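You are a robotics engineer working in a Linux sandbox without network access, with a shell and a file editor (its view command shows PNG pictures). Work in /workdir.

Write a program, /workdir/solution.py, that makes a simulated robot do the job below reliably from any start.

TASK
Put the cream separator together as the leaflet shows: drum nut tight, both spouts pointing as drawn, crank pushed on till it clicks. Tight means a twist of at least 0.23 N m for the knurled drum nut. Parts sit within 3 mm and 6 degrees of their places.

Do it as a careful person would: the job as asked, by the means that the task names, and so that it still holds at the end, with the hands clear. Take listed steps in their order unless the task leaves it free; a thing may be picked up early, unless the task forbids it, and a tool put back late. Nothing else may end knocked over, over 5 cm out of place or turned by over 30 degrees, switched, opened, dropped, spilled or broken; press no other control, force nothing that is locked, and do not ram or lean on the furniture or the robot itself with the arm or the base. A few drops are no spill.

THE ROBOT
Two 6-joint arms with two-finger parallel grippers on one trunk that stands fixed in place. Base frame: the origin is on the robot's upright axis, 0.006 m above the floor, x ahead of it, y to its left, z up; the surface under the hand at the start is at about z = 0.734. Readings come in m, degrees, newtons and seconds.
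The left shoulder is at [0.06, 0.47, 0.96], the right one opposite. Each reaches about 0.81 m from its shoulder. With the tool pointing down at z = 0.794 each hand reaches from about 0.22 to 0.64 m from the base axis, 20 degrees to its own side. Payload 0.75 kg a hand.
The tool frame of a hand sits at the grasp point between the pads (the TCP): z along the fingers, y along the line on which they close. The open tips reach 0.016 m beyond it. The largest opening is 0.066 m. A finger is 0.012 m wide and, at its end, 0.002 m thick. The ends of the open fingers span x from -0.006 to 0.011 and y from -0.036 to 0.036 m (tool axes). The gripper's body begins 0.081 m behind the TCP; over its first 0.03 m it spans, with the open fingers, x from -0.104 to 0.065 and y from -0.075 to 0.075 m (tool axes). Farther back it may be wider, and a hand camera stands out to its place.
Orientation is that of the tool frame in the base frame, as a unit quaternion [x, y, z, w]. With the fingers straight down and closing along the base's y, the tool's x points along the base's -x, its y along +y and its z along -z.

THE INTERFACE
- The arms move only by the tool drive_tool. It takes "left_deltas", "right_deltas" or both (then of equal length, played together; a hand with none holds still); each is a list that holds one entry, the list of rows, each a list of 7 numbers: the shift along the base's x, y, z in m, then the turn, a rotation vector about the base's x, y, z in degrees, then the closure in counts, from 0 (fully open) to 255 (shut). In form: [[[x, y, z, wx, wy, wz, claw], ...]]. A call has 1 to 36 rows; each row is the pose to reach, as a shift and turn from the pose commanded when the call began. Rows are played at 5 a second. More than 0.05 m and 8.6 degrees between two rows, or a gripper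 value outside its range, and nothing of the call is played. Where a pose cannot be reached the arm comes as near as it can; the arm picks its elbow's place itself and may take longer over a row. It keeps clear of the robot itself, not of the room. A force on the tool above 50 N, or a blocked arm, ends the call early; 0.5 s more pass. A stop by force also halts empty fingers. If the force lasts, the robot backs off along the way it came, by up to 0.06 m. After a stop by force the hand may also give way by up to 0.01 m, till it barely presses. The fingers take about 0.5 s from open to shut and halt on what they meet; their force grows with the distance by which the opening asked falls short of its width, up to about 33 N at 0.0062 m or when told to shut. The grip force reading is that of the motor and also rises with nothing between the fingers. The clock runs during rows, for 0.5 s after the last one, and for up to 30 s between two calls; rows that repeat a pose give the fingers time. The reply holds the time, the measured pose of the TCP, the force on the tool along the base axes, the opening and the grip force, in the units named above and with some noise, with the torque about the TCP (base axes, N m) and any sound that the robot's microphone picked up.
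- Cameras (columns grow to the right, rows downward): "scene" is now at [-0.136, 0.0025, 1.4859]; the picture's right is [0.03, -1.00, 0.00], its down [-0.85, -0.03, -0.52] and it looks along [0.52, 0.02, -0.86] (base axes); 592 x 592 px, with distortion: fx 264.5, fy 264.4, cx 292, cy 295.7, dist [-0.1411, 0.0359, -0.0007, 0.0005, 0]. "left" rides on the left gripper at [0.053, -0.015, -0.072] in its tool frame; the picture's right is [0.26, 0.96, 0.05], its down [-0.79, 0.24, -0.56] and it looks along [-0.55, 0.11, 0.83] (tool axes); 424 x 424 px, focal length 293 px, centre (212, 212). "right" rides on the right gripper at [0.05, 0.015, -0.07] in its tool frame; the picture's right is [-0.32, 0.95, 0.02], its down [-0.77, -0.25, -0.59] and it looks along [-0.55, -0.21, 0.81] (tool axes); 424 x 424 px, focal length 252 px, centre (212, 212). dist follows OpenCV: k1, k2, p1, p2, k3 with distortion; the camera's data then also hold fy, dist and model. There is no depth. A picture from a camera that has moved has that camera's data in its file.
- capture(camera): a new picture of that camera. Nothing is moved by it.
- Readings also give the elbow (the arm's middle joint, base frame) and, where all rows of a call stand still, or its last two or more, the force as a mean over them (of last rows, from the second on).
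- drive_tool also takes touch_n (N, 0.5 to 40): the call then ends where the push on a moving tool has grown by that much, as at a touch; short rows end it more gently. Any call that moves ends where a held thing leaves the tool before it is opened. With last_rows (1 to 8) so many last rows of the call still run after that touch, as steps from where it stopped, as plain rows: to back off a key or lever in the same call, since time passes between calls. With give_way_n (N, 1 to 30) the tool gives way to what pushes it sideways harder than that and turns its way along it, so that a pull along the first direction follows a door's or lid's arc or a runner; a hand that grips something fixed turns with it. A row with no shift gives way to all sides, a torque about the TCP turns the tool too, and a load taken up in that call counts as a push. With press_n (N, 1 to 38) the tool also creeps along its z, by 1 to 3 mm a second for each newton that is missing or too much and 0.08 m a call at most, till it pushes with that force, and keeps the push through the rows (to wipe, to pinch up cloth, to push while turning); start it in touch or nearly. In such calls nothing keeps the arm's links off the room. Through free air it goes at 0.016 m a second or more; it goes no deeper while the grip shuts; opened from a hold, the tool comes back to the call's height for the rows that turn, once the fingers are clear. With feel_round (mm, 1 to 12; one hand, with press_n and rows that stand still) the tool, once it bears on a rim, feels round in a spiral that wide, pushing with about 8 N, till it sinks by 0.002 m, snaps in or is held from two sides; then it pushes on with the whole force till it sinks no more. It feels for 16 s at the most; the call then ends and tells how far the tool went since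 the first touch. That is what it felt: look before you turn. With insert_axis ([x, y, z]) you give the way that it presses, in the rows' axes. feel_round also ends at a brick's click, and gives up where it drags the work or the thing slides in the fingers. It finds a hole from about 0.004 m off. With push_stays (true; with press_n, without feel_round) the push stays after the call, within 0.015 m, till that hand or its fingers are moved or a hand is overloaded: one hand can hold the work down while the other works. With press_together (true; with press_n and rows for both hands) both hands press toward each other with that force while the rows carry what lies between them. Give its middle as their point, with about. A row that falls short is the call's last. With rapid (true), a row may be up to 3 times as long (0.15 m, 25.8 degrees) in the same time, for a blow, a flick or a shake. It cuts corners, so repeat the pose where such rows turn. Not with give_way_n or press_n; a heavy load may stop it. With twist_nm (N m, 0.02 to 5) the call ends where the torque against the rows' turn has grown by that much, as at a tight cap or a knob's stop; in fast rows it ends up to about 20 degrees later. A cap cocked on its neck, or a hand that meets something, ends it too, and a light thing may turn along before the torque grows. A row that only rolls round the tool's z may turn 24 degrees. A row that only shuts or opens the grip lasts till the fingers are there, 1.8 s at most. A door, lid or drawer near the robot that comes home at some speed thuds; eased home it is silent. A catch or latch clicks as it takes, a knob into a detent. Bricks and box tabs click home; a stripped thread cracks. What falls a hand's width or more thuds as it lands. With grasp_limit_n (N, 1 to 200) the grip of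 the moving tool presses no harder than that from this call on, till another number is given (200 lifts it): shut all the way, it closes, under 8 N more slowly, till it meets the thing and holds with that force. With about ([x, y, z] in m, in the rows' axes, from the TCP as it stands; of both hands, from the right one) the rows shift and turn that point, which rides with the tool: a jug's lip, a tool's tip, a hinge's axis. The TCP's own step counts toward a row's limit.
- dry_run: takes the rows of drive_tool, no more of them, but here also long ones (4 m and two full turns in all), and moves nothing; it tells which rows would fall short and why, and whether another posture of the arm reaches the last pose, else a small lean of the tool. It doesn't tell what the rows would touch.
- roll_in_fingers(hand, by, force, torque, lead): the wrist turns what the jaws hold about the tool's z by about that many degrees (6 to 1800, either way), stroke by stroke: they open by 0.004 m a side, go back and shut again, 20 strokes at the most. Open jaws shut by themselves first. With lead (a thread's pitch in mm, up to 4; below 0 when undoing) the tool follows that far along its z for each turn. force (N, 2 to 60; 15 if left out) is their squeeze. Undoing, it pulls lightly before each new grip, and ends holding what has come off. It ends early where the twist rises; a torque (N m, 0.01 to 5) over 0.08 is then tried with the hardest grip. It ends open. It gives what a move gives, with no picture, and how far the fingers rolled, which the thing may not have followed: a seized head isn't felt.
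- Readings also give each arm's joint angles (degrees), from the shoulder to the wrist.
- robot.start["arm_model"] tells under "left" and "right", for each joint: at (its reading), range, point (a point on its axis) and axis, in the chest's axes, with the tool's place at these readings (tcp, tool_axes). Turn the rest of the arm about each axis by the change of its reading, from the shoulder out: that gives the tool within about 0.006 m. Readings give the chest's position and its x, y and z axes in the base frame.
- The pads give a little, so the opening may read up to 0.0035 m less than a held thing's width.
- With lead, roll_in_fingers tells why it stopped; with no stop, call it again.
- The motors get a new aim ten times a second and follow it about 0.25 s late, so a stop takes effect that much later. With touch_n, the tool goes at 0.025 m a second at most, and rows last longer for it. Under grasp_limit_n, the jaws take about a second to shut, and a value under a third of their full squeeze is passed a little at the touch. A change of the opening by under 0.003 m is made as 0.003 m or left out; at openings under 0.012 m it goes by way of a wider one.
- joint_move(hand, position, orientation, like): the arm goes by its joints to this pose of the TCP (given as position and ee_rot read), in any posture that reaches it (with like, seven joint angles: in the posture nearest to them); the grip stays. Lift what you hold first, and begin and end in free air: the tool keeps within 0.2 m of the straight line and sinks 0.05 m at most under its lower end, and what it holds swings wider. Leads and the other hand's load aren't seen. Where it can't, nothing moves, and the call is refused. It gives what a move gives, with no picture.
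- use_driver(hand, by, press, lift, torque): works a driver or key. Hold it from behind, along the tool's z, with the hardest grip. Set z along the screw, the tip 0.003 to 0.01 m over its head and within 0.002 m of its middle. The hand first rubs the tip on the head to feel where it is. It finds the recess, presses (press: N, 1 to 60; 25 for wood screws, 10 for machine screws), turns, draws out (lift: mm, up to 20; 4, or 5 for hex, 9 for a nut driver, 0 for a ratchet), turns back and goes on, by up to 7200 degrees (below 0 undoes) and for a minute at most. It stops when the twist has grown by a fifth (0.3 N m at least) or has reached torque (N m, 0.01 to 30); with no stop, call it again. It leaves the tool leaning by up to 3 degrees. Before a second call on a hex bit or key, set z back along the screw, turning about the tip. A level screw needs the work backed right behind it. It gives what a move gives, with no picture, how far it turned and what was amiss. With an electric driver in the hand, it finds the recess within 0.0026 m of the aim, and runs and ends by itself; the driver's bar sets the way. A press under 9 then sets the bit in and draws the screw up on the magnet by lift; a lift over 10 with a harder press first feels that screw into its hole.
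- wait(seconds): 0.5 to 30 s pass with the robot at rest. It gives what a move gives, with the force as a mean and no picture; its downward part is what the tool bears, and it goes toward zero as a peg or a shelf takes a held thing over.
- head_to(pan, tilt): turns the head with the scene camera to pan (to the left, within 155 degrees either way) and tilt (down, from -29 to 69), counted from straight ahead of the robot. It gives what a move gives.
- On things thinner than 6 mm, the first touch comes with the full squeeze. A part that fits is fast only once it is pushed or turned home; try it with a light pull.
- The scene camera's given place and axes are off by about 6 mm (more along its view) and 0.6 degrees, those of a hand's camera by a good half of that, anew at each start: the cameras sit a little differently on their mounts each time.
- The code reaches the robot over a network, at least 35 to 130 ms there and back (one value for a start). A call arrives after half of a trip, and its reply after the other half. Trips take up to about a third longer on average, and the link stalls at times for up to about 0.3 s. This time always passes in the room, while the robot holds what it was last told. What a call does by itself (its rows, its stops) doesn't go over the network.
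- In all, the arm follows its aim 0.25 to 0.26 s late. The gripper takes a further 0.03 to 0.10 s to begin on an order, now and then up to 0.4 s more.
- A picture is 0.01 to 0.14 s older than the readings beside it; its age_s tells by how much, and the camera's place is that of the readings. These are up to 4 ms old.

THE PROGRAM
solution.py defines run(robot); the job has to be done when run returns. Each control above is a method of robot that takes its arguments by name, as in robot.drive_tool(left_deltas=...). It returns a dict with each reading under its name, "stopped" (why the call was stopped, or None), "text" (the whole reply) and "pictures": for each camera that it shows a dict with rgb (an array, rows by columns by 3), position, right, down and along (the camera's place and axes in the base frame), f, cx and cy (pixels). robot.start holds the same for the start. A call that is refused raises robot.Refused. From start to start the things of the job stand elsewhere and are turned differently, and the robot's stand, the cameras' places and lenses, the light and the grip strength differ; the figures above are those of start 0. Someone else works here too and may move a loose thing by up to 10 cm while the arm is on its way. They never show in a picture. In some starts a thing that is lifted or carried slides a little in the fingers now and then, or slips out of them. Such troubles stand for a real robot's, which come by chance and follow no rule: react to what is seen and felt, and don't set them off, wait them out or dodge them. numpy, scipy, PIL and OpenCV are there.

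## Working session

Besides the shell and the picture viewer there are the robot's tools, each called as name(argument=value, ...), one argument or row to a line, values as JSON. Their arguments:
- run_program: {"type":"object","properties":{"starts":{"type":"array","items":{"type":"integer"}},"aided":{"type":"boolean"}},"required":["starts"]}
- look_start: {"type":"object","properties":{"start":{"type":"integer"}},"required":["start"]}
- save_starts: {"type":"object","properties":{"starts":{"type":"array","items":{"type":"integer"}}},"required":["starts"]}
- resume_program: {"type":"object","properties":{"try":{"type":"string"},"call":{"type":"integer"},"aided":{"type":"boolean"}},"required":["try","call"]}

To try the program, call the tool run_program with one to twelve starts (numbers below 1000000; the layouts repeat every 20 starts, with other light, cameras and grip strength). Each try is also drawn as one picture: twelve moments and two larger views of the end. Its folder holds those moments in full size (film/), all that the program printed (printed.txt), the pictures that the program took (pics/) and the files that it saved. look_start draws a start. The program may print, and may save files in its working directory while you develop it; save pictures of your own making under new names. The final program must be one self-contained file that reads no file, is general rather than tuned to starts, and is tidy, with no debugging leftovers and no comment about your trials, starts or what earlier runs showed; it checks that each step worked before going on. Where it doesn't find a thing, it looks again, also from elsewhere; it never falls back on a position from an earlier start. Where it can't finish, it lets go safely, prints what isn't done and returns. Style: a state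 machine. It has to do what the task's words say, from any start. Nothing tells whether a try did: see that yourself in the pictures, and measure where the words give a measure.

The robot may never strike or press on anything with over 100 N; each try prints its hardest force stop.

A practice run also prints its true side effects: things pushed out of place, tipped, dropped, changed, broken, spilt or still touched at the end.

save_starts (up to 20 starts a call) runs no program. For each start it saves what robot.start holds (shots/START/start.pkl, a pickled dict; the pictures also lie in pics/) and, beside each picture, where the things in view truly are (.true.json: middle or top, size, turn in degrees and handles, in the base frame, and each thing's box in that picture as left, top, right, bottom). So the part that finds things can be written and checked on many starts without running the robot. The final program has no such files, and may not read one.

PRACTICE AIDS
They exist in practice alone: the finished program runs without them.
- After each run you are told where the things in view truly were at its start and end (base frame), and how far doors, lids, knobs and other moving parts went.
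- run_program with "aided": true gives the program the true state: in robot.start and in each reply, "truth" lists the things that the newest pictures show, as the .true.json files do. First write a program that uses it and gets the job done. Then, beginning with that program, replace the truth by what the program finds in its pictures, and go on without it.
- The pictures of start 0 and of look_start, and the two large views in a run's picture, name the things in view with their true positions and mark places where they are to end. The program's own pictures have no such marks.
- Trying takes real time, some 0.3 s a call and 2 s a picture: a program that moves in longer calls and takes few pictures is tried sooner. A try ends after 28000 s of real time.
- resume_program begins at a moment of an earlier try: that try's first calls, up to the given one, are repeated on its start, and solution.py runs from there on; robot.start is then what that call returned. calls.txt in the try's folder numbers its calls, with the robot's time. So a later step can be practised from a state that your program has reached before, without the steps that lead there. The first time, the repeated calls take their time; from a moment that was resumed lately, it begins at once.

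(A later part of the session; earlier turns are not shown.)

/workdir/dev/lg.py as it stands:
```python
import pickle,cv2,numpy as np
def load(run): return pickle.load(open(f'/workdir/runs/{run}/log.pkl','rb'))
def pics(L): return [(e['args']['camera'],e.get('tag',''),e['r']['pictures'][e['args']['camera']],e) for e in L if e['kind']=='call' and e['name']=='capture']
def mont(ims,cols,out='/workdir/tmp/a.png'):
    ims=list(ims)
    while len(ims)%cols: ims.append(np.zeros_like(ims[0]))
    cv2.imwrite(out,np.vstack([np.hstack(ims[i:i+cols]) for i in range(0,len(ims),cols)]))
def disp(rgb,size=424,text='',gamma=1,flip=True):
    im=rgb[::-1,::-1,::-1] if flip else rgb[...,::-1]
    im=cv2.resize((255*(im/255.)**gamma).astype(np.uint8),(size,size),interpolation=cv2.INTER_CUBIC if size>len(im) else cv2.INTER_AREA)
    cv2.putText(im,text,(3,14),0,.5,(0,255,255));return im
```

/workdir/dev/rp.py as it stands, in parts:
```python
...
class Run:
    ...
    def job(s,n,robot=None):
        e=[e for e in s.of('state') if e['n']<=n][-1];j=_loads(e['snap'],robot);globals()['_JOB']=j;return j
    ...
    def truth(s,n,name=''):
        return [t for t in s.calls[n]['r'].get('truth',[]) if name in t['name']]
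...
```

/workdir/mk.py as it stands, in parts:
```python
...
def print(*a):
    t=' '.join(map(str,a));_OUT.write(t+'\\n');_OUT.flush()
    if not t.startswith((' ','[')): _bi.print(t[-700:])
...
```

run_program(
  starts=[211,213,216,219,207,210,215,212,214,204],
)

```text
start 211: the program ran to its end; ended at 1710 s after 905 calls; force stops 0; side effects: none; picture: runs/029_start211/film.png
truly, at the start (base frame, m): rubber sealing ring middle [0.458, -0.129, 0.76], turned 72.0 degrees; disc carrier middle [0.316, -0.08, 0.779], turned -137.0 degrees; cone disc middle [0.289, 0.544, 0.779], turned 151.0 degrees; cone disc middle [0.293, 0.457, 0.779], turned 18.0 degrees; cone disc middle [0.296, 0.37, 0.779], turned -35.0 degrees; cone disc middle [0.299, 0.283, 0.779], turned -19.0 degrees; cone disc middle [0.377, 0.547, 0.779], turned -163.0 degrees; cone disc middle [0.38, 0.46, 0.779], turned 70.0 degrees; cone disc middle [0.383, 0.373, 0.779], turned 12.0 degrees; cone disc middle [0.386, 0.286, 0.779], turned 20.0 degrees; brass top disc middle [0.488, 0.667, 0.76], turned 132.0 degrees; drum cover middle [0.376, 0.142, 0.784], turned 94.0 degrees; white milk spout middle [0.571, 0.281, 0.78], turned 95.0 degrees; yellow cream spout middle [0.608, -0.038, 0.774], turned 75.0 degrees; float chamber middle [0.577, 0.466, 0.767], turned -27.0 degrees; red float middle [0.343, -0.001, 0.758], turned 120.0 degrees
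truly, at the end (base frame, m): white milk spout middle [0.504, 0.175, 0.898], turned -178.0 degrees; yellow cream spout middle [0.463, 0.131, 0.955], turned -89.0 degrees; float chamber middle [0.505, 0.133, 0.997], turned -35.0 degrees; milk tank middle [0.506, 0.133, 1.058], turned -97.0 degrees; white tap plug middle [0.505, 0.133, 1.074], turned -81.0 degrees; crank handle middle [0.494, 0.018, 0.805], turned -177.0 degrees; drying board middle [0.337, 0.416, 0.769], turned -88.0 degrees
tighten: the fingers have missed the nut
The separator is put together.
wall 2312 cpu 141 calls 905

start 213: the program ran to its end; ended at 1796 s after 925 calls; force stops 0; side effects: none; picture: runs/029_start213/film.png
truly, at the start (base frame, m): rubber sealing ring middle [0.36, -0.204, 0.76], turned -48.0 degrees; disc carrier middle [0.361, 0.188, 0.78], turned 70.0 degrees; cone disc middle [0.337, 0.612, 0.78], turned 26.0 degrees; cone disc middle [0.321, 0.52, 0.78], turned -125.0 degrees; cone disc middle [0.306, 0.429, 0.78], turned 145.0 degrees; cone disc middle [0.29, 0.337, 0.78], turned 109.0 degrees; cone disc middle [0.429, 0.596, 0.78], turned 154.0 degrees; cone disc middle [0.413, 0.505, 0.78], turned -36.0 degrees; cone disc middle [0.397, 0.413, 0.78], turned 17.0 degrees; cone disc middle [0.382, 0.322, 0.78], turned 60.0 degrees; brass top disc middle [0.655, 0.078, 0.761], turned 96.0 degrees; drum cover middle [0.295, -0.123, 0.786], turned -76.0 degrees; white milk spout middle [0.554, -0.068, 0.782], turned 9.0 degrees; yellow cream spout middle [0.613, 0.32, 0.775], turned -9.0 degrees; float chamber middle [0.564, 0.498, 0.767], turned -102.0 degrees; red float middle [0.621, 0.664, 0.758], turned 169.0 degrees
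truly, at the end (base frame, m): white milk spout middle [0.492, 0.185, 0.907], turned 180.0 degrees; yellow cream spout middle [0.446, 0.139, 0.968], turned -90.0 degrees; float chamber middle [0.493, 0.14, 1.013], turned -166.0 degrees; milk tank middle [0.493, 0.14, 1.077], turned -56.0 degrees; white tap plug middle [0.493, 0.14, 1.095], turned 25.0 degrees; crank handle middle [0.467, 0.018, 0.812], turned -179.0 degrees; drying board middle [0.359, 0.467, 0.77], turned -100.0 degrees
carry: stopped in row 11 (left hand): the held thing left the tool; the commanded pose is now the measured one
tighten: stopped in row 16 (left hand): the held thing left the tool; the commanded pose is now the measured one
The separator is put together.
wall 2402 cpu 216 calls 925

start 216: the program ran to its end; ended at 1817 s after 980 calls; force stops 1, the hardest at 50 N; side effects: none; picture: runs/029_start216/film.png
truly, at the start (base frame, m): rubber sealing ring middle [0.428, -0.128, 0.757], turned 49.0 degrees; disc carrier middle [0.315, -0.086, 0.777], turned 3.0 degrees; cone disc middle [0.299, 0.506, 0.776], turned 57.0 degrees; cone disc middle [0.302, 0.418, 0.776], turned 85.0 degrees; cone disc middle [0.304, 0.329, 0.776], turned 15.0 degrees; cone disc middle [0.306, 0.241, 0.776], turned 23.0 degrees; cone disc middle [0.387, 0.508, 0.776], turned -81.0 degrees; cone disc middle [0.39, 0.42, 0.776], turned -54.0 degrees; cone disc middle [0.392, 0.332, 0.776], turned 143.0 degrees; cone disc middle [0.394, 0.244, 0.776], turned 60.0 degrees; brass top disc middle [0.389, 0.09, 0.758], turned -163.0 degrees; drum cover middle [0.659, 0.042, 0.782], turned -78.0 degrees; white milk spout middle [0.634, -0.128, 0.778], turned -58.0 degrees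; yellow cream spout middle [0.699, 0.171, 0.771], turned -131.0 degrees; float chamber middle [0.572, 0.558, 0.764], turned -27.0 degrees; red float middle [0.447, 0.6, 0.756], turned -12.0 degrees
truly, at the end (base frame, m): white milk spout middle [0.519, 0.134, 0.897], turned -178.0 degrees; yellow cream spout middle [0.478, 0.088, 0.954], turned -86.0 degrees; float chamber middle [0.521, 0.091, 0.997], turned -115.0 degrees; milk tank middle [0.522, 0.091, 1.059], turned 75.0 degrees; white tap plug middle [0.521, 0.091, 1.076], turned -69.0 degrees; crank handle middle [0.501, -0.025, 0.808], turned -177.0 degrees; drying board middle [0.348, 0.373, 0.767], turned -88.0 degrees
lift: stopped in row 9 (left hand): the force on the tool passed its limit at 50 N (the readings are from after the stop); the commanded pose is now the measured one
lift: the cover doesn't come free
The separator is put together.
wall 2369 cpu 137 calls 980

start 219: the program ran to its end; ended at 1736 s after 981 calls; force stops 0; side effects: none; picture: runs/029_start219/film.png
truly, at the start (base frame, m): rubber sealing ring middle [0.458, 0.534, 0.763], turned -133.0 degrees; disc carrier middle [0.435, -0.052, 0.783], turned 110.0 degrees; cone disc middle [0.373, 0.423, 0.783], turned 7.0 degrees; cone disc middle [0.37, 0.335, 0.783], turned 135.0 degrees; cone disc middle [0.367, 0.247, 0.783], turned -123.0 degrees; cone disc middle [0.364, 0.158, 0.783], turned -13.0 degrees; cone disc middle [0.461, 0.42, 0.783], turned 156.0 degrees; cone disc middle [0.458, 0.332, 0.783], turned 91.0 degrees; cone disc middle [0.455, 0.243, 0.783], turned -167.0 degrees; cone disc middle [0.452, 0.155, 0.783], turned 109.0 degrees; brass top disc middle [0.341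, 0.047, 0.764], turned 59.0 degrees; drum cover middle [0.326, -0.235, 0.789], turned -109.0 degrees; white milk spout middle [0.659, 0.203, 0.785], turned 89.0 degrees; yellow cream spout middle [0.734, -0.168, 0.778], turned 92.0 degrees; float chamber middle [0.618, 0.354, 0.771], turned -87.0 degrees; red float middle [0.368, -0.392, 0.762], turned 86.0 degrees
truly, at the end (base frame, m): white milk spout middle [0.551, 0.036, 0.904], turned 176.0 degrees; yellow cream spout middle [0.506, -0.002, 0.961], turned -97.0 degrees; float chamber middle [0.549, -0.007, 1.004], turned -92.0 degrees; milk tank middle [0.55, -0.007, 1.066], turned 163.0 degrees; white tap plug middle [0.549, -0.006, 1.082], turned 61.0 degrees; crank handle middle [0.515, -0.12, 0.814], turned 177.0 degrees; ring rest middle [0.457, 0.532, 0.755], turned -109.0 degrees
lift: stopped in row 7 (left hand): the held thing left the tool; the commanded pose is now the measured one
The separator is put together.
wall 2299 cpu 127 calls 981

start 207: the program ran to its end; ended at 1541 s after 839 calls; force stops 0; side effects: none; picture: runs/029_start207/film.png
truly, at the start (base frame, m): rubber sealing ring middle [0.427, -0.02, 0.749], turned 77.0 degrees; disc carrier middle [0.348, -0.065, 0.766], turned -156.0 degrees; cone disc middle [0.248, 0.447, 0.766], turned -160.0 degrees; cone disc middle [0.258, 0.364, 0.766], turned 60.0 degrees; cone disc middle [0.267, 0.281, 0.766], turned -170.0 degrees; cone disc middle [0.276, 0.198, 0.766], turned 107.0 degrees; cone disc middle [0.331, 0.456, 0.766], turned 45.0 degrees; cone disc middle [0.341, 0.373, 0.766], turned -44.0 degrees; cone disc middle [0.35, 0.29, 0.766], turned -136.0 degrees; cone disc middle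 [0.359, 0.207, 0.766], turned -63.0 degrees; brass top disc middle [0.45, 0.686, 0.749], turned -83.0 degrees; drum cover middle [0.362, 0.112, 0.772], turned -77.0 degrees; white milk spout middle [0.514, 0.32, 0.768], turned 111.0 degrees; yellow cream spout middle [0.649, -0.037, 0.761], turned 18.0 degrees; float chamber middle [0.562, 0.489, 0.754], turned -178.0 degrees; milk tank middle [0.651, -0.322, 0.778], turned -22.0 degrees
truly, at the end (base frame, m): white milk spout middle [0.464, 0.178, 0.881], turned -173.0 degrees; yellow cream spout middle [0.429, 0.132, 0.935], turned -82.0 degrees; float chamber middle [0.469, 0.137, 0.976], turned 141.0 degrees; milk tank middle [0.468, 0.137, 1.034], turned 78.0 degrees; white tap plug middle [0.468, 0.138, 1.05], turned -173.0 degrees; crank handle middle [0.46, 0.026, 0.796], turned -172.0 degrees; drying board middle [0.304, 0.327, 0.757], turned -84.0 degrees
The separator is put together.
wall 2082 cpu 149 calls 839

start 210: the program ran to its end; ended at 1731 s after 894 calls; force stops 0; side effects: none; picture: runs/029_start210/film.png
truly, at the start (base frame, m): rubber sealing ring middle [0.46, -0.051, 0.745], turned 102.0 degrees; disc carrier middle [0.31, 0.144, 0.765], turned -151.0 degrees; cone disc middle [0.226, 0.518, 0.765], turned -14.0 degrees; cone disc middle [0.23, 0.428, 0.765], turned -170.0 degrees; cone disc middle [0.235, 0.338, 0.765], turned 103.0 degrees; cone disc middle [0.239, 0.247, 0.765], turned -127.0 degrees; cone disc middle [0.316, 0.523, 0.765], turned -179.0 degrees; cone disc middle [0.321, 0.432, 0.765], turned 30.0 degrees; cone disc middle [0.325, 0.342, 0.765], turned -21.0 degrees; cone disc middle [0.329, 0.252, 0.765], turned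 -113.0 degrees; brass top disc middle [0.26, 0.618, 0.746], turned -59.0 degrees; drum cover middle [0.462, -0.396, 0.77], turned -27.0 degrees; white milk spout middle [0.507, 0.328, 0.766], turned 89.0 degrees; yellow cream spout middle [0.581, 0.096, 0.759], turned -146.0 degrees; float chamber middle [0.478, 0.553, 0.752], turned -72.0 degrees; red float middle [0.256, 0.081, 0.743], turned 115.0 degrees
truly, at the end (base frame, m): white milk spout middle [0.437, 0.16, 0.889], turned -171.0 degrees; yellow cream spout middle [0.399, 0.111, 0.947], turned -82.0 degrees; float chamber middle [0.443, 0.116, 0.991], turned -178.0 degrees; milk tank middle [0.444, 0.116, 1.054], turned 84.0 degrees; white tap plug middle [0.443, 0.116, 1.071], turned 153.0 degrees; crank handle middle [0.438, -0.005, 0.797], turned -170.0 degrees; drying board middle [0.278, 0.385, 0.755], turned -87.0 degrees
carry: stopped in row 6 (right hand): the held thing left the tool; the commanded pose is now the measured one
The separator is put together.
wall 2277 cpu 187 calls 894

start 215: the program ran to its end; ended at 1725 s after 968 calls; force stops 0; side effects: none; picture: runs/029_start215/film.png
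truly, at the start (base frame, m): rubber sealing ring middle [0.387, -0.33, 0.761], turned 110.0 degrees; disc carrier middle [0.277, -0.195, 0.779], turned -161.0 degrees; cone disc middle [0.357, 0.466, 0.779], turned 176.0 degrees; cone disc middle [0.361, 0.383, 0.779], turned 51.0 degrees; cone disc middle [0.364, 0.3, 0.779], turned 163.0 degrees; cone disc middle [0.367, 0.217, 0.779], turned -176.0 degrees; cone disc middle [0.44, 0.47, 0.779], turned 91.0 degrees; cone disc middle [0.444, 0.387, 0.779], turned -137.0 degrees; cone disc middle [0.447, 0.303, 0.779], turned 160.0 degrees; cone disc middle [0.45, 0.22, 0.779], turned -104.0 degrees; brass top disc middle [0.403, 0.11, 0.761], turned 97.0 degrees; drum cover middle [0.6, 0.013, 0.784], turned -100.0 degrees; white milk spout middle [0.675, -0.165, 0.781], turned -140.0 degrees; yellow cream spout middle [0.587, 0.204, 0.774], turned -143.0 degrees; float chamber middle [0.605, 0.518, 0.767], turned 77.0 degrees; red float middle [0.548, 0.422, 0.759], turned -122.0 degrees
truly, at the end (base frame, m): white milk spout middle [0.496, 0.097, 0.893], turned 177.0 degrees; yellow cream spout middle [0.453, 0.059, 0.947], turned -93.0 degrees; float chamber middle [0.495, 0.056, 0.988], turned -11.0 degrees; milk tank middle [0.496, 0.055, 1.046], turned -141.0 degrees; white tap plug middle [0.494, 0.057, 1.061], turned 39.0 degrees; crank handle middle [0.47, -0.05, 0.804], turned 177.0 degrees; ring rest middle [0.384, -0.328, 0.753], turned -83.0 degrees; drying board middle [0.404, 0.343, 0.77], turned -88.0 degrees
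The separator is put together.
wall 2352 cpu 113 calls 968

start 212: the program ran to its end; ended at 1600 s after 887 calls; force stops 0; side effects: none; picture: runs/029_start212/film.png
truly, at the start (base frame, m): rubber sealing ring middle [0.432, -0.217, 0.749], turned 114.0 degrees; disc carrier middle [0.328, -0.212, 0.769], turned -13.0 degrees; cone disc middle [0.303, 0.423, 0.769], turned -59.0 degrees; cone disc middle [0.308, 0.335, 0.769], turned 127.0 degrees; cone disc middle [0.312, 0.248, 0.769], turned -55.0 degrees; cone disc middle [0.317, 0.16, 0.769], turned -76.0 degrees; cone disc middle [0.391, 0.427, 0.769], turned -150.0 degrees; cone disc middle [0.395, 0.34, 0.769], turned 53.0 degrees; cone disc middle [0.4, 0.252, 0.769], turned 11.0 degrees; cone disc middle [0.404, 0.165, 0.769], turned -100.0 degrees; brass top disc middle [0.369, 0.059, 0.75], turned 121.0 degrees; drum cover middle [0.604, 0.108, 0.774], turned -152.0 degrees; white milk spout middle [0.648, -0.106, 0.77], turned -158.0 degrees; yellow cream spout middle [0.59, 0.223, 0.763], turned 60.0 degrees; float chamber middle [0.585, 0.39, 0.757], turned -111.0 degrees; red float middle [0.564, 0.537, 0.748], turned -72.0 degrees
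truly, at the end (base frame, m): white milk spout middle [0.502, 0.056, 0.889], turned -179.0 degrees; yellow cream spout middle [0.46, 0.011, 0.946], turned -88.0 degrees; float chamber middle [0.503, 0.013, 0.988], turned -91.0 degrees; milk tank middle [0.504, 0.013, 1.049], turned 106.0 degrees; white tap plug middle [0.503, 0.013, 1.066], turned -112.0 degrees; crank handle middle [0.48, -0.102, 0.8], turned -179.0 degrees
The separator is put together.
wall 2190 cpu 121 calls 887

start 214: the program ran to its end; ended at 1921 s after 1055 calls; force stops 0; side effects: none; picture: runs/029_start214/film.png
truly, at the start (base frame, m): rubber sealing ring middle [0.324, -0.24, 0.75], turned 71.0 degrees; disc carrier middle [0.33, 0.164, 0.769], turned -115.0 degrees; cone disc middle [0.298, 0.664, 0.768], turned -64.0 degrees; cone disc middle [0.298, 0.578, 0.768], turned -60.0 degrees; cone disc middle [0.299, 0.493, 0.768], turned 24.0 degrees; cone disc middle [0.299, 0.407, 0.768], turned 27.0 degrees; cone disc middle [0.384, 0.664, 0.768], turned 149.0 degrees; cone disc middle [0.384, 0.579, 0.768], turned -62.0 degrees; cone disc middle [0.384, 0.493, 0.768], turned 90.0 degrees; cone disc middle [0.385, 0.408, 0.768], turned -84.0 degrees; brass top disc middle [0.652, 0.226, 0.751], turned -177.0 degrees; drum cover middle [0.372, 0.078, 0.774], turned -94.0 degrees; white milk spout middle [0.607, -0.083, 0.77], turned 53.0 degrees; yellow cream spout middle [0.694, 0.129, 0.763], turned 116.0 degrees; float chamber middle [0.576, 0.456, 0.757], turned -101.0 degrees; red float middle [0.496, 0.57, 0.748], turned -35.0 degrees
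truly, at the end (base frame, m): white milk spout middle [0.504, 0.221, 0.886], turned -179.0 degrees; yellow cream spout middle [0.464, 0.178, 0.941], turned -89.0 degrees; float chamber middle [0.505, 0.179, 0.983], turned -128.0 degrees; milk tank middle [0.504, 0.18, 1.046], turned 56.0 degrees; white tap plug middle [0.503, 0.181, 1.062], turned -43.0 degrees; crank handle middle [0.408, -0.03, 0.748], turned -56.0 degrees
lift: stopped in row 6 (left hand): the held thing left the tool; the commanded pose is now the measured one
lift: the tank doesn't come free
wall 2589 cpu 181 calls 1055

start 204: the program ran to its end; ended at 1881 s after 1036 calls; force stops 0; side effects: none; picture: runs/029_start204/film.png
truly, at the start (base frame, m): rubber sealing ring middle [0.466, -0.284, 0.759], turned 96.0 degrees; disc carrier middle [0.458, -0.178, 0.777], turned 68.0 degrees; cone disc middle [0.433, 0.353, 0.777], turned -27.0 degrees; cone disc middle [0.408, 0.272, 0.777], turned -138.0 degrees; cone disc middle [0.384, 0.192, 0.777], turned -75.0 degrees; cone disc middle [0.359, 0.111, 0.777], turned -20.0 degrees; cone disc middle [0.514, 0.328, 0.777], turned 15.0 degrees; cone disc middle [0.489, 0.248, 0.777], turned -84.0 degrees; cone disc middle [0.465, 0.167, 0.777], turned -85.0 degrees; cone disc middle [0.44, 0.086, 0.777], turned 168.0 degrees; brass top disc middle [0.609, 0.37, 0.759], turned 142.0 degrees; drum cover middle [0.358, -0.192, 0.782], turned 68.0 degrees; white milk spout middle [0.616, 0.058, 0.779], turned 57.0 degrees; yellow cream spout middle [0.708, -0.171, 0.772], turned 28.0 degrees; float chamber middle [0.739, 0.288, 0.765], turned 100.0 degrees; red float middle [0.386, -0.012, 0.757], turned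 34.0 degrees
truly, at the end (base frame, m): white milk spout middle [0.527, -0.044, 0.892], turned 166.0 degrees; yellow cream spout middle [0.478, -0.073, 0.947], turned -105.0 degrees; float chamber middle [0.518, -0.083, 0.988], turned 61.0 degrees; milk tank middle [0.517, -0.084, 1.047], turned -88.0 degrees; white tap plug middle [0.516, -0.085, 1.063], turned -166.0 degrees; crank handle middle [0.476, -0.188, 0.803], turned 167.0 degrees
grasp: the fingers are held back
The separator is put together.
wall 2580 cpu 173 calls 1036
```

```bash
cd /workdir; cp -r src old/src30; cat o.sh; cat tv.py | head -40; tail -n 70 runs/029_start214/out.txt | cut -c1-220
```

```text
#!/bin/bash
# o.sh RUN:START n0 n1 [m] : log lines between these calls (m: with misses)
python - "$@" <<'PY'
import sys,re,glob
r=sys.argv[1].replace(':','_start');n0,n1=int(sys.argv[2]),int(sys.argv[3]);m=len(sys.argv)>4;n=0;pre=''
for l in open(glob.glob(f'/workdir/runs/{r}/out.txt')[0]):
    k=re.match(r'\s*\[(\d+)\]',l)
    if k:n=int(k.group(1))
    if not n0<=n<=n1 or('] miss' in l and not m):continue
    l=re.sub(r'np.float64|cpu \d+| T \[.*' if '] miss' in l else r'np.float64|cpu \d+','',l);l=re.sub(r'(\.\d\d)\d{4,}',r'\1',l);l=re.sub(r'\s+',' ',l).strip().replace('[ ','[').replace(' ]',']')
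    k=re.match(r'\[(\d+)\] ([A-Z_]+) ',l)
    if k: pre+=(l if k.group(2)=='CHOOSE' else '%s %s'%k.groups())+' ';continue
    if '] stop {' in l or '>> stops so far' in l: continue
    print(pre+l[:220]);pre=''
print(pre)
PY
#!/usr/bin/env python
"""tv.py cols size [-z zoom] [-b] run n n ... run n ... : draws the tracks that ended at these calls"""
import sys;sys.path.insert(0,'/workdir/dev')
from rp import *
ims=[];A=sys.argv[3:];zoom=1;every=True
while A:
    a=A.pop(0)
    if a=='-z': zoom=float(A.pop(0))
    elif a=='-b': every=not every
    elif ':' in a: R=Run(a)
    elif a[0]=='p': ims.append(disp(R.rgb(int(a[1:])),int(sys.argv[2]),a,.8,R.calls[int(a[1:])]['args']['camera']!='scene'))
    else:
        e=[e for e in R.of('track') if e['n']<=int(a)][-1];ims+=[tile(R,e,v,int(sys.argv[2]),zoom,every) for v in e['views']]
mont(ims,int(sys.argv[1]))
   [978] miss [ 0.2  0.3 -2.1] 0.3deg open 36.9 F [2.1 0.9 6.8] T [0.11, 0.37, -0.03]
   [979] miss [ 0.7 -0.1  0. ] 0.3deg open 36.9 F [-0.1  1.2  5.5] T [0.1, 0.37, -0.07]
   [980] miss [-0.   0.1 -0.3] 0.2deg open 36.9 F [1.8 0.9 5.9] T [0.21, 0.34, 0.02]
   [981] miss [-0.1  0.  -0.2] 0.3deg open 36.9 F [ 2.2 -0.   7.1] T [0.23, 0.32, 0.0]
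[982] LIFT 18 plug  cpu 175
[983] CARRY 18 plug  cpu 175
[984] ALIGN 18 plug  cpu 176
   track plug [987, 986] merit 51 52 52 moved [ 1.7 -0.3 -0.7] [ 0.1 -0.6  2.6] on body [  0.6   0.6 328.1]
[987] LOWER 18 plug  cpu 176
   [988] miss [-0.3 -0.1  0.1] 0.3deg open 21.9 F [21.7 -0.2  8. ] T [0.26, 0.31, 0.04]
   [989] miss [0.1 0.4 0.1] 0.3deg open 21.9 F [20.5 -0.1  8.9] T [0.3, 0.3, 0.03]
   [990] miss [-0.3  0.3 -0.1] 0.3deg open 21.9 F [20.8  1.2  7.5] T [0.14, 0.34, -0.07]
   [991] miss [ 0.4 -0.3  0.8] 0.2deg open 21.9 F [20.8  2.   8. ] T [0.13, 0.36, -0.06]
   [992] miss [-0.6 -0.1 -0.4] 0.3deg open 21.9 F [20.4  1.4  7.3] T [0.22, 0.34, -0.02]
   [993] miss [0.5 0.  0.1] 0.4deg open 21.9 F [20.3  1.4  6.4] T [0.09, 0.42, -0.02]
   [994] miss [ 0.1 -0.   0.1] 0.4deg open 21.9 F [12.7  0.9  1.2] T [-0.25, -0.23, 0.0]
[994] PRESS 18 plug  cpu 176
   [995] press {'force': 5, 'at': array([ -2.3,   2.4, 286. ]), 'F': [-14.3, 9.4, -10.9], 'turn': 1.4909934223708257}
   [996] press {'force': np.int64(5), 'at': array([ -1. ,   0.8, 285.3]), 'F': [14.0, -9.1, 7.7], 'turn': 0.2174019156333763}
   [997] press {'force': np.int64(9), 'at': array([ -0.8,   0.8, 284.8]), 'F': [0.9, -0.8, 10.8], 'turn': 0.22806359594204345}
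   [998] press {'force': np.int64(13), 'at': array([ -0.6,   0.8, 284.7]), 'F': [9.1, -5.8, 11.3], 'turn': 0.21868709405066286}
   [999] press {'force': np.int64(17), 'at': array([ -0.6,   1. , 284.8]), 'F': [5.8, -4.2, 13.4], 'turn': 0.20885264422629912}
   [1000] press {'force': np.int64(21), 'at': array([ -0.6,   1.4, 284.7]), 'F': [-2.9, 2.8, 12.7], 'turn': 0.21563805070636455}
   [1001] press {'force': np.int64(25), 'at': array([ -0.8,   1.2, 284.6]), 'F': [8.6, -6.5, 26.5], 'turn': 0.08889482299950807}
   [1002] press {'force': np.int64(29), 'at': array([ -0.7,   1.4, 284.4]), 'F': [4.4, -2.6, 25.2], 'turn': 0.11803800537952865}
   [1003] press {'force': np.int64(33), 'at': array([ -2.1,   2.4, 282.4]), 'F': [11.7, -6.0, 31.1], 'turn': 0.4131738879018564}
   [1004] press {'force': np.int64(33), 'at': array([ -2.5,   2.8, 279.1]), 'F': [14.4, -6.1, 33.8], 'turn': 0.5929113447241212}
[1005] RELEASE 18 plug  cpu 176
[1010] VERIFY 18 plug  cpu 176
   track plug [1011, 1012] merit 58 29 56 56 56 56 56 23 25 26 moved [-3.5  0.6  4.9] [-0.2  0.8  0. ] on body [ -3.6   0.6 284.6]
   track plug [1011, 1012, 1014] merit 54 29 51 51 51 51 51 21 22 27 moved [-3.4  0.5  4.8] [-0.2  0.8  0. ] on body [ -3.6   0.6 284.5]
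   track plug [1011, 1012, 1014, 1016] merit 52 26 49 49 49 49 50 20 19 25 moved [-3.4  0.7  4.8] [-0.2  0.7  0. ] on body [ -3.6   0.8 284.4]
[1016] CHOOSE 18 plug  cpu 178
   plan 0.16 left lean 35 q [-32. -68.  61.  -3.  63.  -1.] [-32. -68.  62.  -2.  62.  -2.]
[1016] APPROACH 18 plug  cpu 178
[1017] GRASP 18 plug  cpu 178
   [1019] miss [-0.3  0.  -1.3] 0.4deg open 36.9 F [-0.8  1.3  3.9] T [0.11, 0.32, -0.06]
   [1020] miss [-0.4 -0.4  0.2] 0.2deg open 36.9 F [2.4 1.  6.2] T [0.18, 0.33, -0.03]
   [1021] miss [ 0.3 -0.  -0.7] 0.2deg open 36.9 F [-0.9  0.1  3.9] T [0.17, 0.27, -0.03]
   [1022] miss [-0.5  0.1  1.3] 0.2deg open 36.9 F [2.1 0.7 6.7] T [0.15, 0.3, -0.03]
[1023] LIFT 18 plug  cpu 178
[1024] CARRY 18 plug  cpu 178
[1025] ALIGN 18 plug  cpu 178
   track plug [1028, 1027] merit 53 53 53 53 moved [ 1.3 -0.2 -0.6] [ 0.5 -0.3 -2.1] on body [  2.6  -0.9 324.9]
[1028] LOWER 18 plug  cpu 179
   [1029] miss [0.4 0.2 1.1] 0.2deg open 21.9 F [21.3  0.2  8.2] T [0.27, 0.3, 0.05]
   [1030] miss [-0.6  0.8 -1.2] 0.2deg open 21.9 F [20.7  1.3  8.4] T [0.15, 0.4, -0.02]
   [1031] miss [-0.6 -0.3  0.9] 0.1deg open 21.9 F [21.   1.2  7.7] T [0.13, 0.43, -0.04]
   [1032] miss [ 0.2 -0.  -0.6] 0.1deg open 21.9 F [21.2  0.1  6.5] T [0.24, 0.32, -0.02]
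   [1033] miss [ 0.6 -0.2  0.3] 0.1deg open 21.9 F [21.1  0.3  7.2] T [0.23, 0.29, 0.05]
   [1034] miss [-0.5 -0.2  1.2] 0.1deg open 21.9 F [20.6  0.4  6.8] T [0.26, 0.33, -0.01]
   [1035] miss [-0.4 -0.3  0.6] 0.3deg open 21.9 F [19.9 -0.4  6.6] T [0.3, 0.3, 0.04]
[1035] PRESS 18 plug  cpu 179
   [1036] press {'force': 5, 'at': array([  0.4,   0.1, 285.3]), 'F': [1.0, -1.2, 8.2], 'turn': 0.688020889577933}
   [1037] press {'force': np.int64(5), 'at': array([  0.1,   0.3, 285.2]), 'F': [16.7, -9.1, 9.1], 'turn': 0.22672538453554383}
   [1038] press {'force': np.int64(9), 'at': array([  1.6,  -0.4, 284.9]), 'F': [3.8, -3.5, 16.8], 'turn': 0.5304643761517034}
   [1039] press {'force': np.int64(13), 'at': array([  1.4,  -0.4, 284.9]), 'F': [-3.5, 1.0, 10.3], 'turn': 0.4637853250061171}
   [1040] press {'force': np.int64(17), 'at': array([  1.4,  -0.3, 284.8]), 'F': [-3.1, 1.7, 11.7], 'turn': 0.43089806626484295}
   [1041] press {'force': np.int64(21), 'at': array([  1.3,  -0.3, 284.8]), 'F': [12.7, -6.7, 30.4], 'turn': 0.4310711805275063}
   [1042] press {'force': np.int64(25), 'at': array([  0.1,   0.7, 282.5]), 'F': [12.2, -7.2, 29.8], 'turn': 0.06002843645569685}
   [1043] press {'force': np.int64(25), 'at': array([ -0.7,   1.1, 279.2]), 'F': [11.8, -5.3, 32.3], 'turn': 0.20387078960829075}
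[1044] RELEASE 18 plug  cpu 179
[1049] VERIFY 18 plug  cpu 179
   track plug [1050, 1051] merit 62 39 60 60 60 60 60 26 27 29 moved [-2.3  1.2  4.4] [ 0.1 -0.  -0. ] on body [ -2.4   1.2 284. ]
   track plug [1050, 1051, 1053] merit 56 56 56 56 56 56 52 26 26 29 moved [-3.   0.1  4. ] [-0.6  0.4 -0. ] on body [ -3.1   0.1 283.6]
   track plug [1050, 1051, 1053, 1055] merit 55 55 55 55 55 55 55 24 22 26 moved [-3.   0.3  4. ] [-0.6  0.3 -0. ] on body [ -3.1   0.3 283.6]
[1055] CHOOSE 18 plug  cpu 181
   plan 0.16 left lean 35 q [-32. -68.  62.  -3.  62.  -1.] [-32. -68.  62.  -2.  62.  -2.]
[1055] APPROACH 18 plug  cpu 181
wall 2589 cpu 181 calls 1055
```

View /workdir/runs/029_start214/film.png

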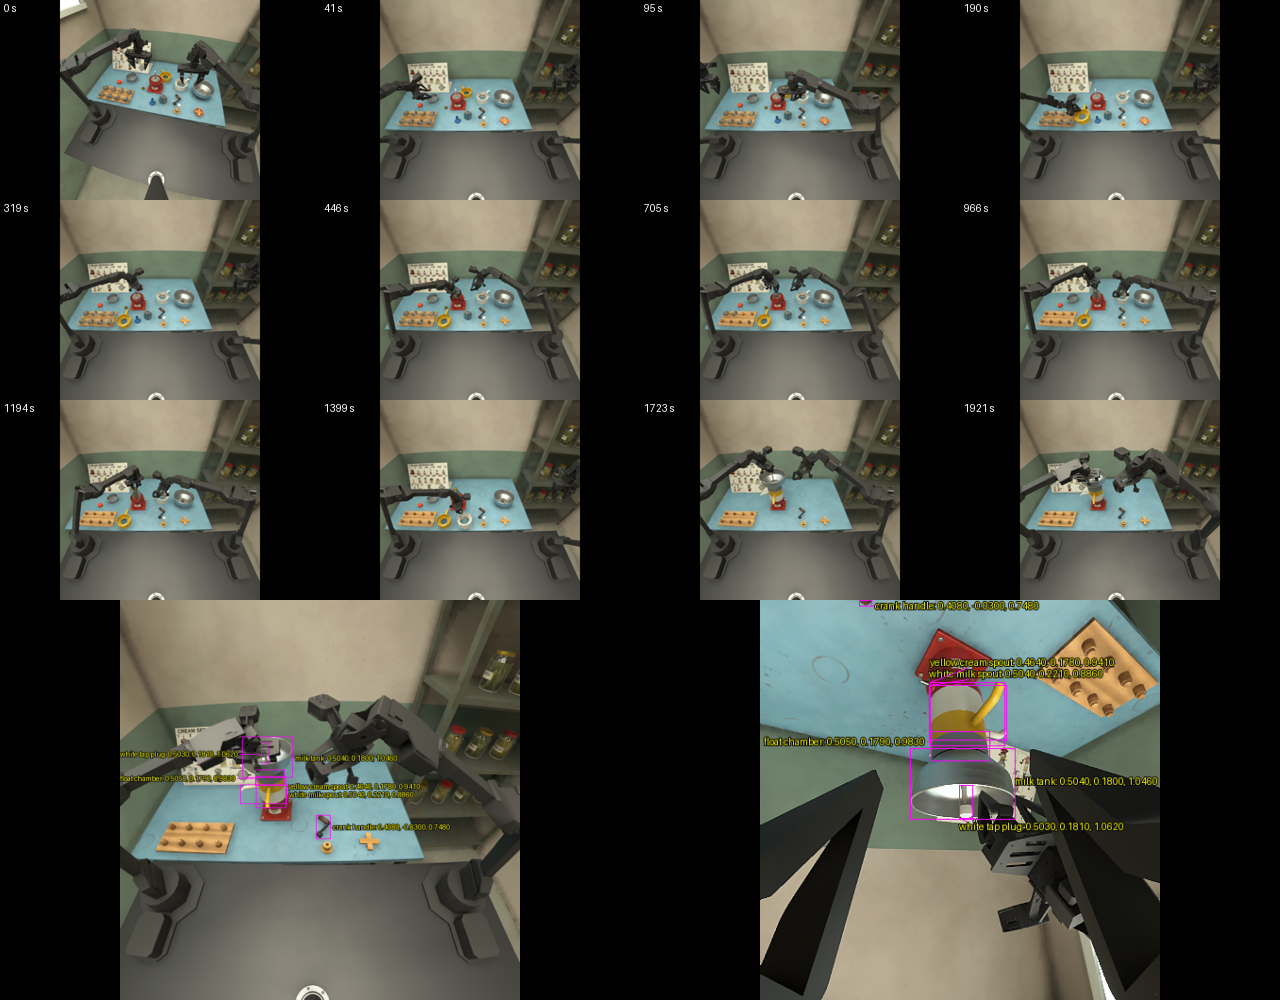

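```bash
cd /workdir; grep -n "CHOOSE 1[5-8]" runs/029_start214/out.txt; ./o.sh 029:214 770 935 | cut -c1-200
```

```text
634:[773] CHOOSE 15 chamber  cpu 162
660:[800] CHOOSE 16 float  cpu 164
688:[831] CHOOSE 17 tank  cpu 166
716:[857] CHOOSE 17 tank  cpu 167
740:[884] CHOOSE 18 plug  cpu 169
780:[931] CHOOSE 18 plug  cpu 173
819:[975] CHOOSE 18 plug  cpu 175
855:[1016] CHOOSE 18 plug  cpu 178
889:[1055] CHOOSE 18 plug  cpu 181
771 VERIFY track cream spout [772, 773] merit 81 79 79 48 moved [-0.2 -0.2 -0.2] [0.1 0.2 1.2] on body [-0.2 -0.2 184.1]
[773] CHOOSE 15 chamber plan 0.09 left lean 15 q [6. -40. 78. -4. 39. 3.] [-26. -53. 55. -2. 75. -0.]
773 APPROACH track chamber [775] merit 76 75 76 moved [0.5 -1.2 -0.9] [-0. -0. 0.] on body
775 GRASP 783 LIFT 784 CARRY 785 ALIGN track chamber [788, 787] merit 65 66 65 66 moved [1.1 -0.6 -1.8] [-0.2 -1. -0.8] on body [-0.6 2.6 263.2]
788 LOWER 795 RELEASE 798 VERIFY track chamber [799, 800] merit 76 76 76 45 moved [0.3 0.1 -0.1] [-0.2 -0.2 -0.] on body [0.3 0.1 234.3]
[800] CHOOSE 16 float plan 0.08 left lean 15 q [16. -47. 96. -13. 28. 26.] [-32. -53. 57. -2. 73. -2.]
800 APPROACH track float [802] merit 77 77 77 moved [0.3 -0.6 0.1] [0. -0. 0.] on body
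802 GRASP 808 LIFT 809 CARRY 811 ALIGN track float [814, 813] merit 73 73 73 moved [1.2 -0.8 -0.5] [-0.5 -0.5 1.4] on body [-1.1 0.5 298.9]
814 LOWER track float [819, 820] merit 74 73 74 moved [0.9 -0.6 -0.7] [-0.6 -0.9 -0.] on body [-0.4 -0.2 261.3]
826 RELEASE 829 VERIFY track float [830, 831] merit 82 82 82 80 78 moved [-0.3 -1. 0.4] [-0.8 -1. -0.] on body [-0.3 -1. 239.1]
[831] CHOOSE 17 tank plan 0.09 right lean 17 q [10. -48. 84. 12. 36. 1.] [54. -37. 62. 11. 46. 2.]
831 APPROACH track tank [833] merit 78 78 78 moved [-0.5 -0.9 0.1] [-0. 0. 0.] on body
833 GRASP 841 LIFT lift: the tank doesn't come free
842 RECOVER 843 LIFT 844 CARRY 845 ALIGN track tank [846] merit 72 23 72 72 71 72 moved [2.9 7.3 0.1] [1.6 1.7 -3.9] on body [-195. -110.7 49.7]
846 LOWER 854 RELEASE [857] CHOOSE 17 tank plan 0.05 left lean 17 q [-72. -54. 94. 12. 36. -11.] [-43. -63. 56. 1. 82. 18.]
857 APPROACH track tank [860] merit 79 79 79 moved [-1.1 0.8 1.] [-0. -0. 0.] on body
860 GRASP 866 LIFT 867 CARRY 869 ALIGN track tank [872, 871] merit 74 44 75 72 70 74 moved [4.7 -5.5 0.3] [1.3 -1.3 -2.8] on body [2.8 -8.5 300.2]
872 LOWER 879 RELEASE 882 VERIFY track tank [883, 884] merit 80 80 80 80 64 moved [-0.4 -0.7 -0.1] [0.1 -0. -0.] on body [-0.4 -0.8 270.2]
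[884] CHOOSE 18 plug plan 0.19 left lean 35 q [-60. -44. 78. -32. 28. 44.] [-32. -68. 62. -2. 62. -2.]
884 APPROACH track plug [887] merit 71 71 71 70 70 moved [0.7 -0.6 -0.2] [0. -0. -0.] on body
887 GRASP 895 LIFT 896 CARRY 898 ALIGN track plug [901, 900] merit 70 71 71 moved [-0.5 0.1 1.2] [-0.2 -0.5 -0.] on body [-3.6 4.1 330.2]
901 LOWER 909 PRESS [910] press {'force': 5, 'at': array([1.4, -0.7, 298.9]), 'F': [-15.0, 7.5, -4.6], 'turn': 0.22}
[911] press {'force': np.int64(9), 'at': array([-0.4, 0.3, 299.]), 'F': [13.6, -9.4, 11.6], 'turn': 0.22}
[912] press {'force': np.int64(13), 'at': array([-0.3, 0.5, 299.]), 'F': [9.0, -5.2, 24.9], 'turn': 0.22}
[913] press {'force': np.int64(17), 'at': array([-0.1, 0.2, 299.]), 'F': [-0.8, -1.4, 16.0], 'turn': 0.38}
[914] press {'force': np.int64(21), 'at': array([-0.1, 0.2, 299.]), 'F': [-6.2, 2.3, 11.1], 'turn': 0.38}
[915] press {'force': np.int64(25), 'at': array([-0.4, 0.9, 298.8]), 'F': [-1.5, 2.9, 15.5], 'turn': 0.21}
[916] press {'force': np.int64(29), 'at': array([-0.5, 1. , 298.7]), 'F': [1.5, -0.5, 21.6], 'turn': 0.21}
[917] press {'force': np.int64(33), 'at': array([-3.1, 2. , 298.3]), 'F': [-8.9, 6.2, 15.7], 'turn': 0.37}
[918] press {'force': np.int64(37), 'at': array([-5.7, 4.9, 289.7]), 'F': [9.6, -5.6, 34.8], 'turn': 1.34}
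[919] press {'force': np.int64(37), 'at': array([-5.9, 4.6, 277.2]), 'F': [13.1, -7.8, 37.1], 'turn': 1.65}
920 RELEASE 925 VERIFY track plug [926, 927] merit 64 65 65 64 64 65 65 29 33 26 moved [1.6 -1.7 3.7] [-1.9 -2.7 -0.] on body [1.7 -1.8 283.3]
track plug [926, 927, 929] merit 60 60 60 60 60 60 61 26 29 23 moved [1.5 -1.6 3.6] [-1.8 -2.6 -0.] on body [1.5 -1.7 283.3]
track plug [926, 927, 929, 931] merit 59 59 59 59 59 59 59 24 26 26 moved [1.2 -1.4 3.9] [-1.7 -2.5 -0.] on body [1.3 -1.4 283.6]
[931] CHOOSE 18 plug plan 0.16 left lean 35 q [-32. -70. 66. -3. 57. -1.] [-32. -68. 62. -2. 62. -2.]
931 APPROACH 932 GRASP 
```

```bash
cd /workdir; ./o.sh 029:214 898 910 m | cut -c1-200; ./tv.py 4 320 029:214 884 901 931 ; python - <<'E'
import sys;sys.path.insert(0,'/workdir/dev')
from rp import *
R=Run('029:214')
for n in (800,831,883,884,887,900,901,926,927,929,931,1011,1012):
    try:
        print(n,[(t['name'][:14],np.round(t['centre'],4).tolist()) for t in R.truth(n) if any(k in t['name'] for k in('tank','plug','chamber','red'))])
    except Exception as e: print(n,e)
print(R.job(884).world.scale,R.job(884).world.table)
E
```

```text
898 ALIGN track plug [901, 900] merit 70 71 71 moved [-0.5 0.1 1.2] [-0.2 -0.5 -0.] on body [-3.6 4.1 330.2]
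901 LOWER [902] miss [1.2 -0.2 2.6] 0.2deg open 21.9 F [2.1 0.3 6.4]
[903] miss [0.5 -1.3 -0.1] 0.4deg open 21.9 F [20. 0.6 9.3]
[904] miss [0.1 -0.3 -0.5] 0.1deg open 21.9 F [19.8 0.7 8.8]
[905] miss [-0. 0. 0.7] 0.1deg open 21.9 F [20.5 -0.5 9.3]
[906] miss [-0.2 0.5 0.1] 0.1deg open 21.9 F [12.1 -1.4 3.1]
[907] miss [-0.6 0.4 1.4] 0.2deg open 21.9 F [19.6 0.8 8.5]
[908] miss [-1.2 0.4 4.9] 0.5deg open 21.9 F [16.2 0.9 9.9]
[909] miss [-1.1 0.2 4.8] 1.0deg open 21.9 F [15.7 2. 11.6]
909 PRESS [910] press {'force': 5, 'at': array([1.4, -0.7, 298.9]), 'F': [-15.0, 7.5, -4.6], 'turn': 0.22}

800 []
831 []
883 []
884 []
887 []
900 []
901 []
926 []
927 []
929 []
931 []
1011 []
1012 []
0.9648078154262985 0.7366411083733813
```

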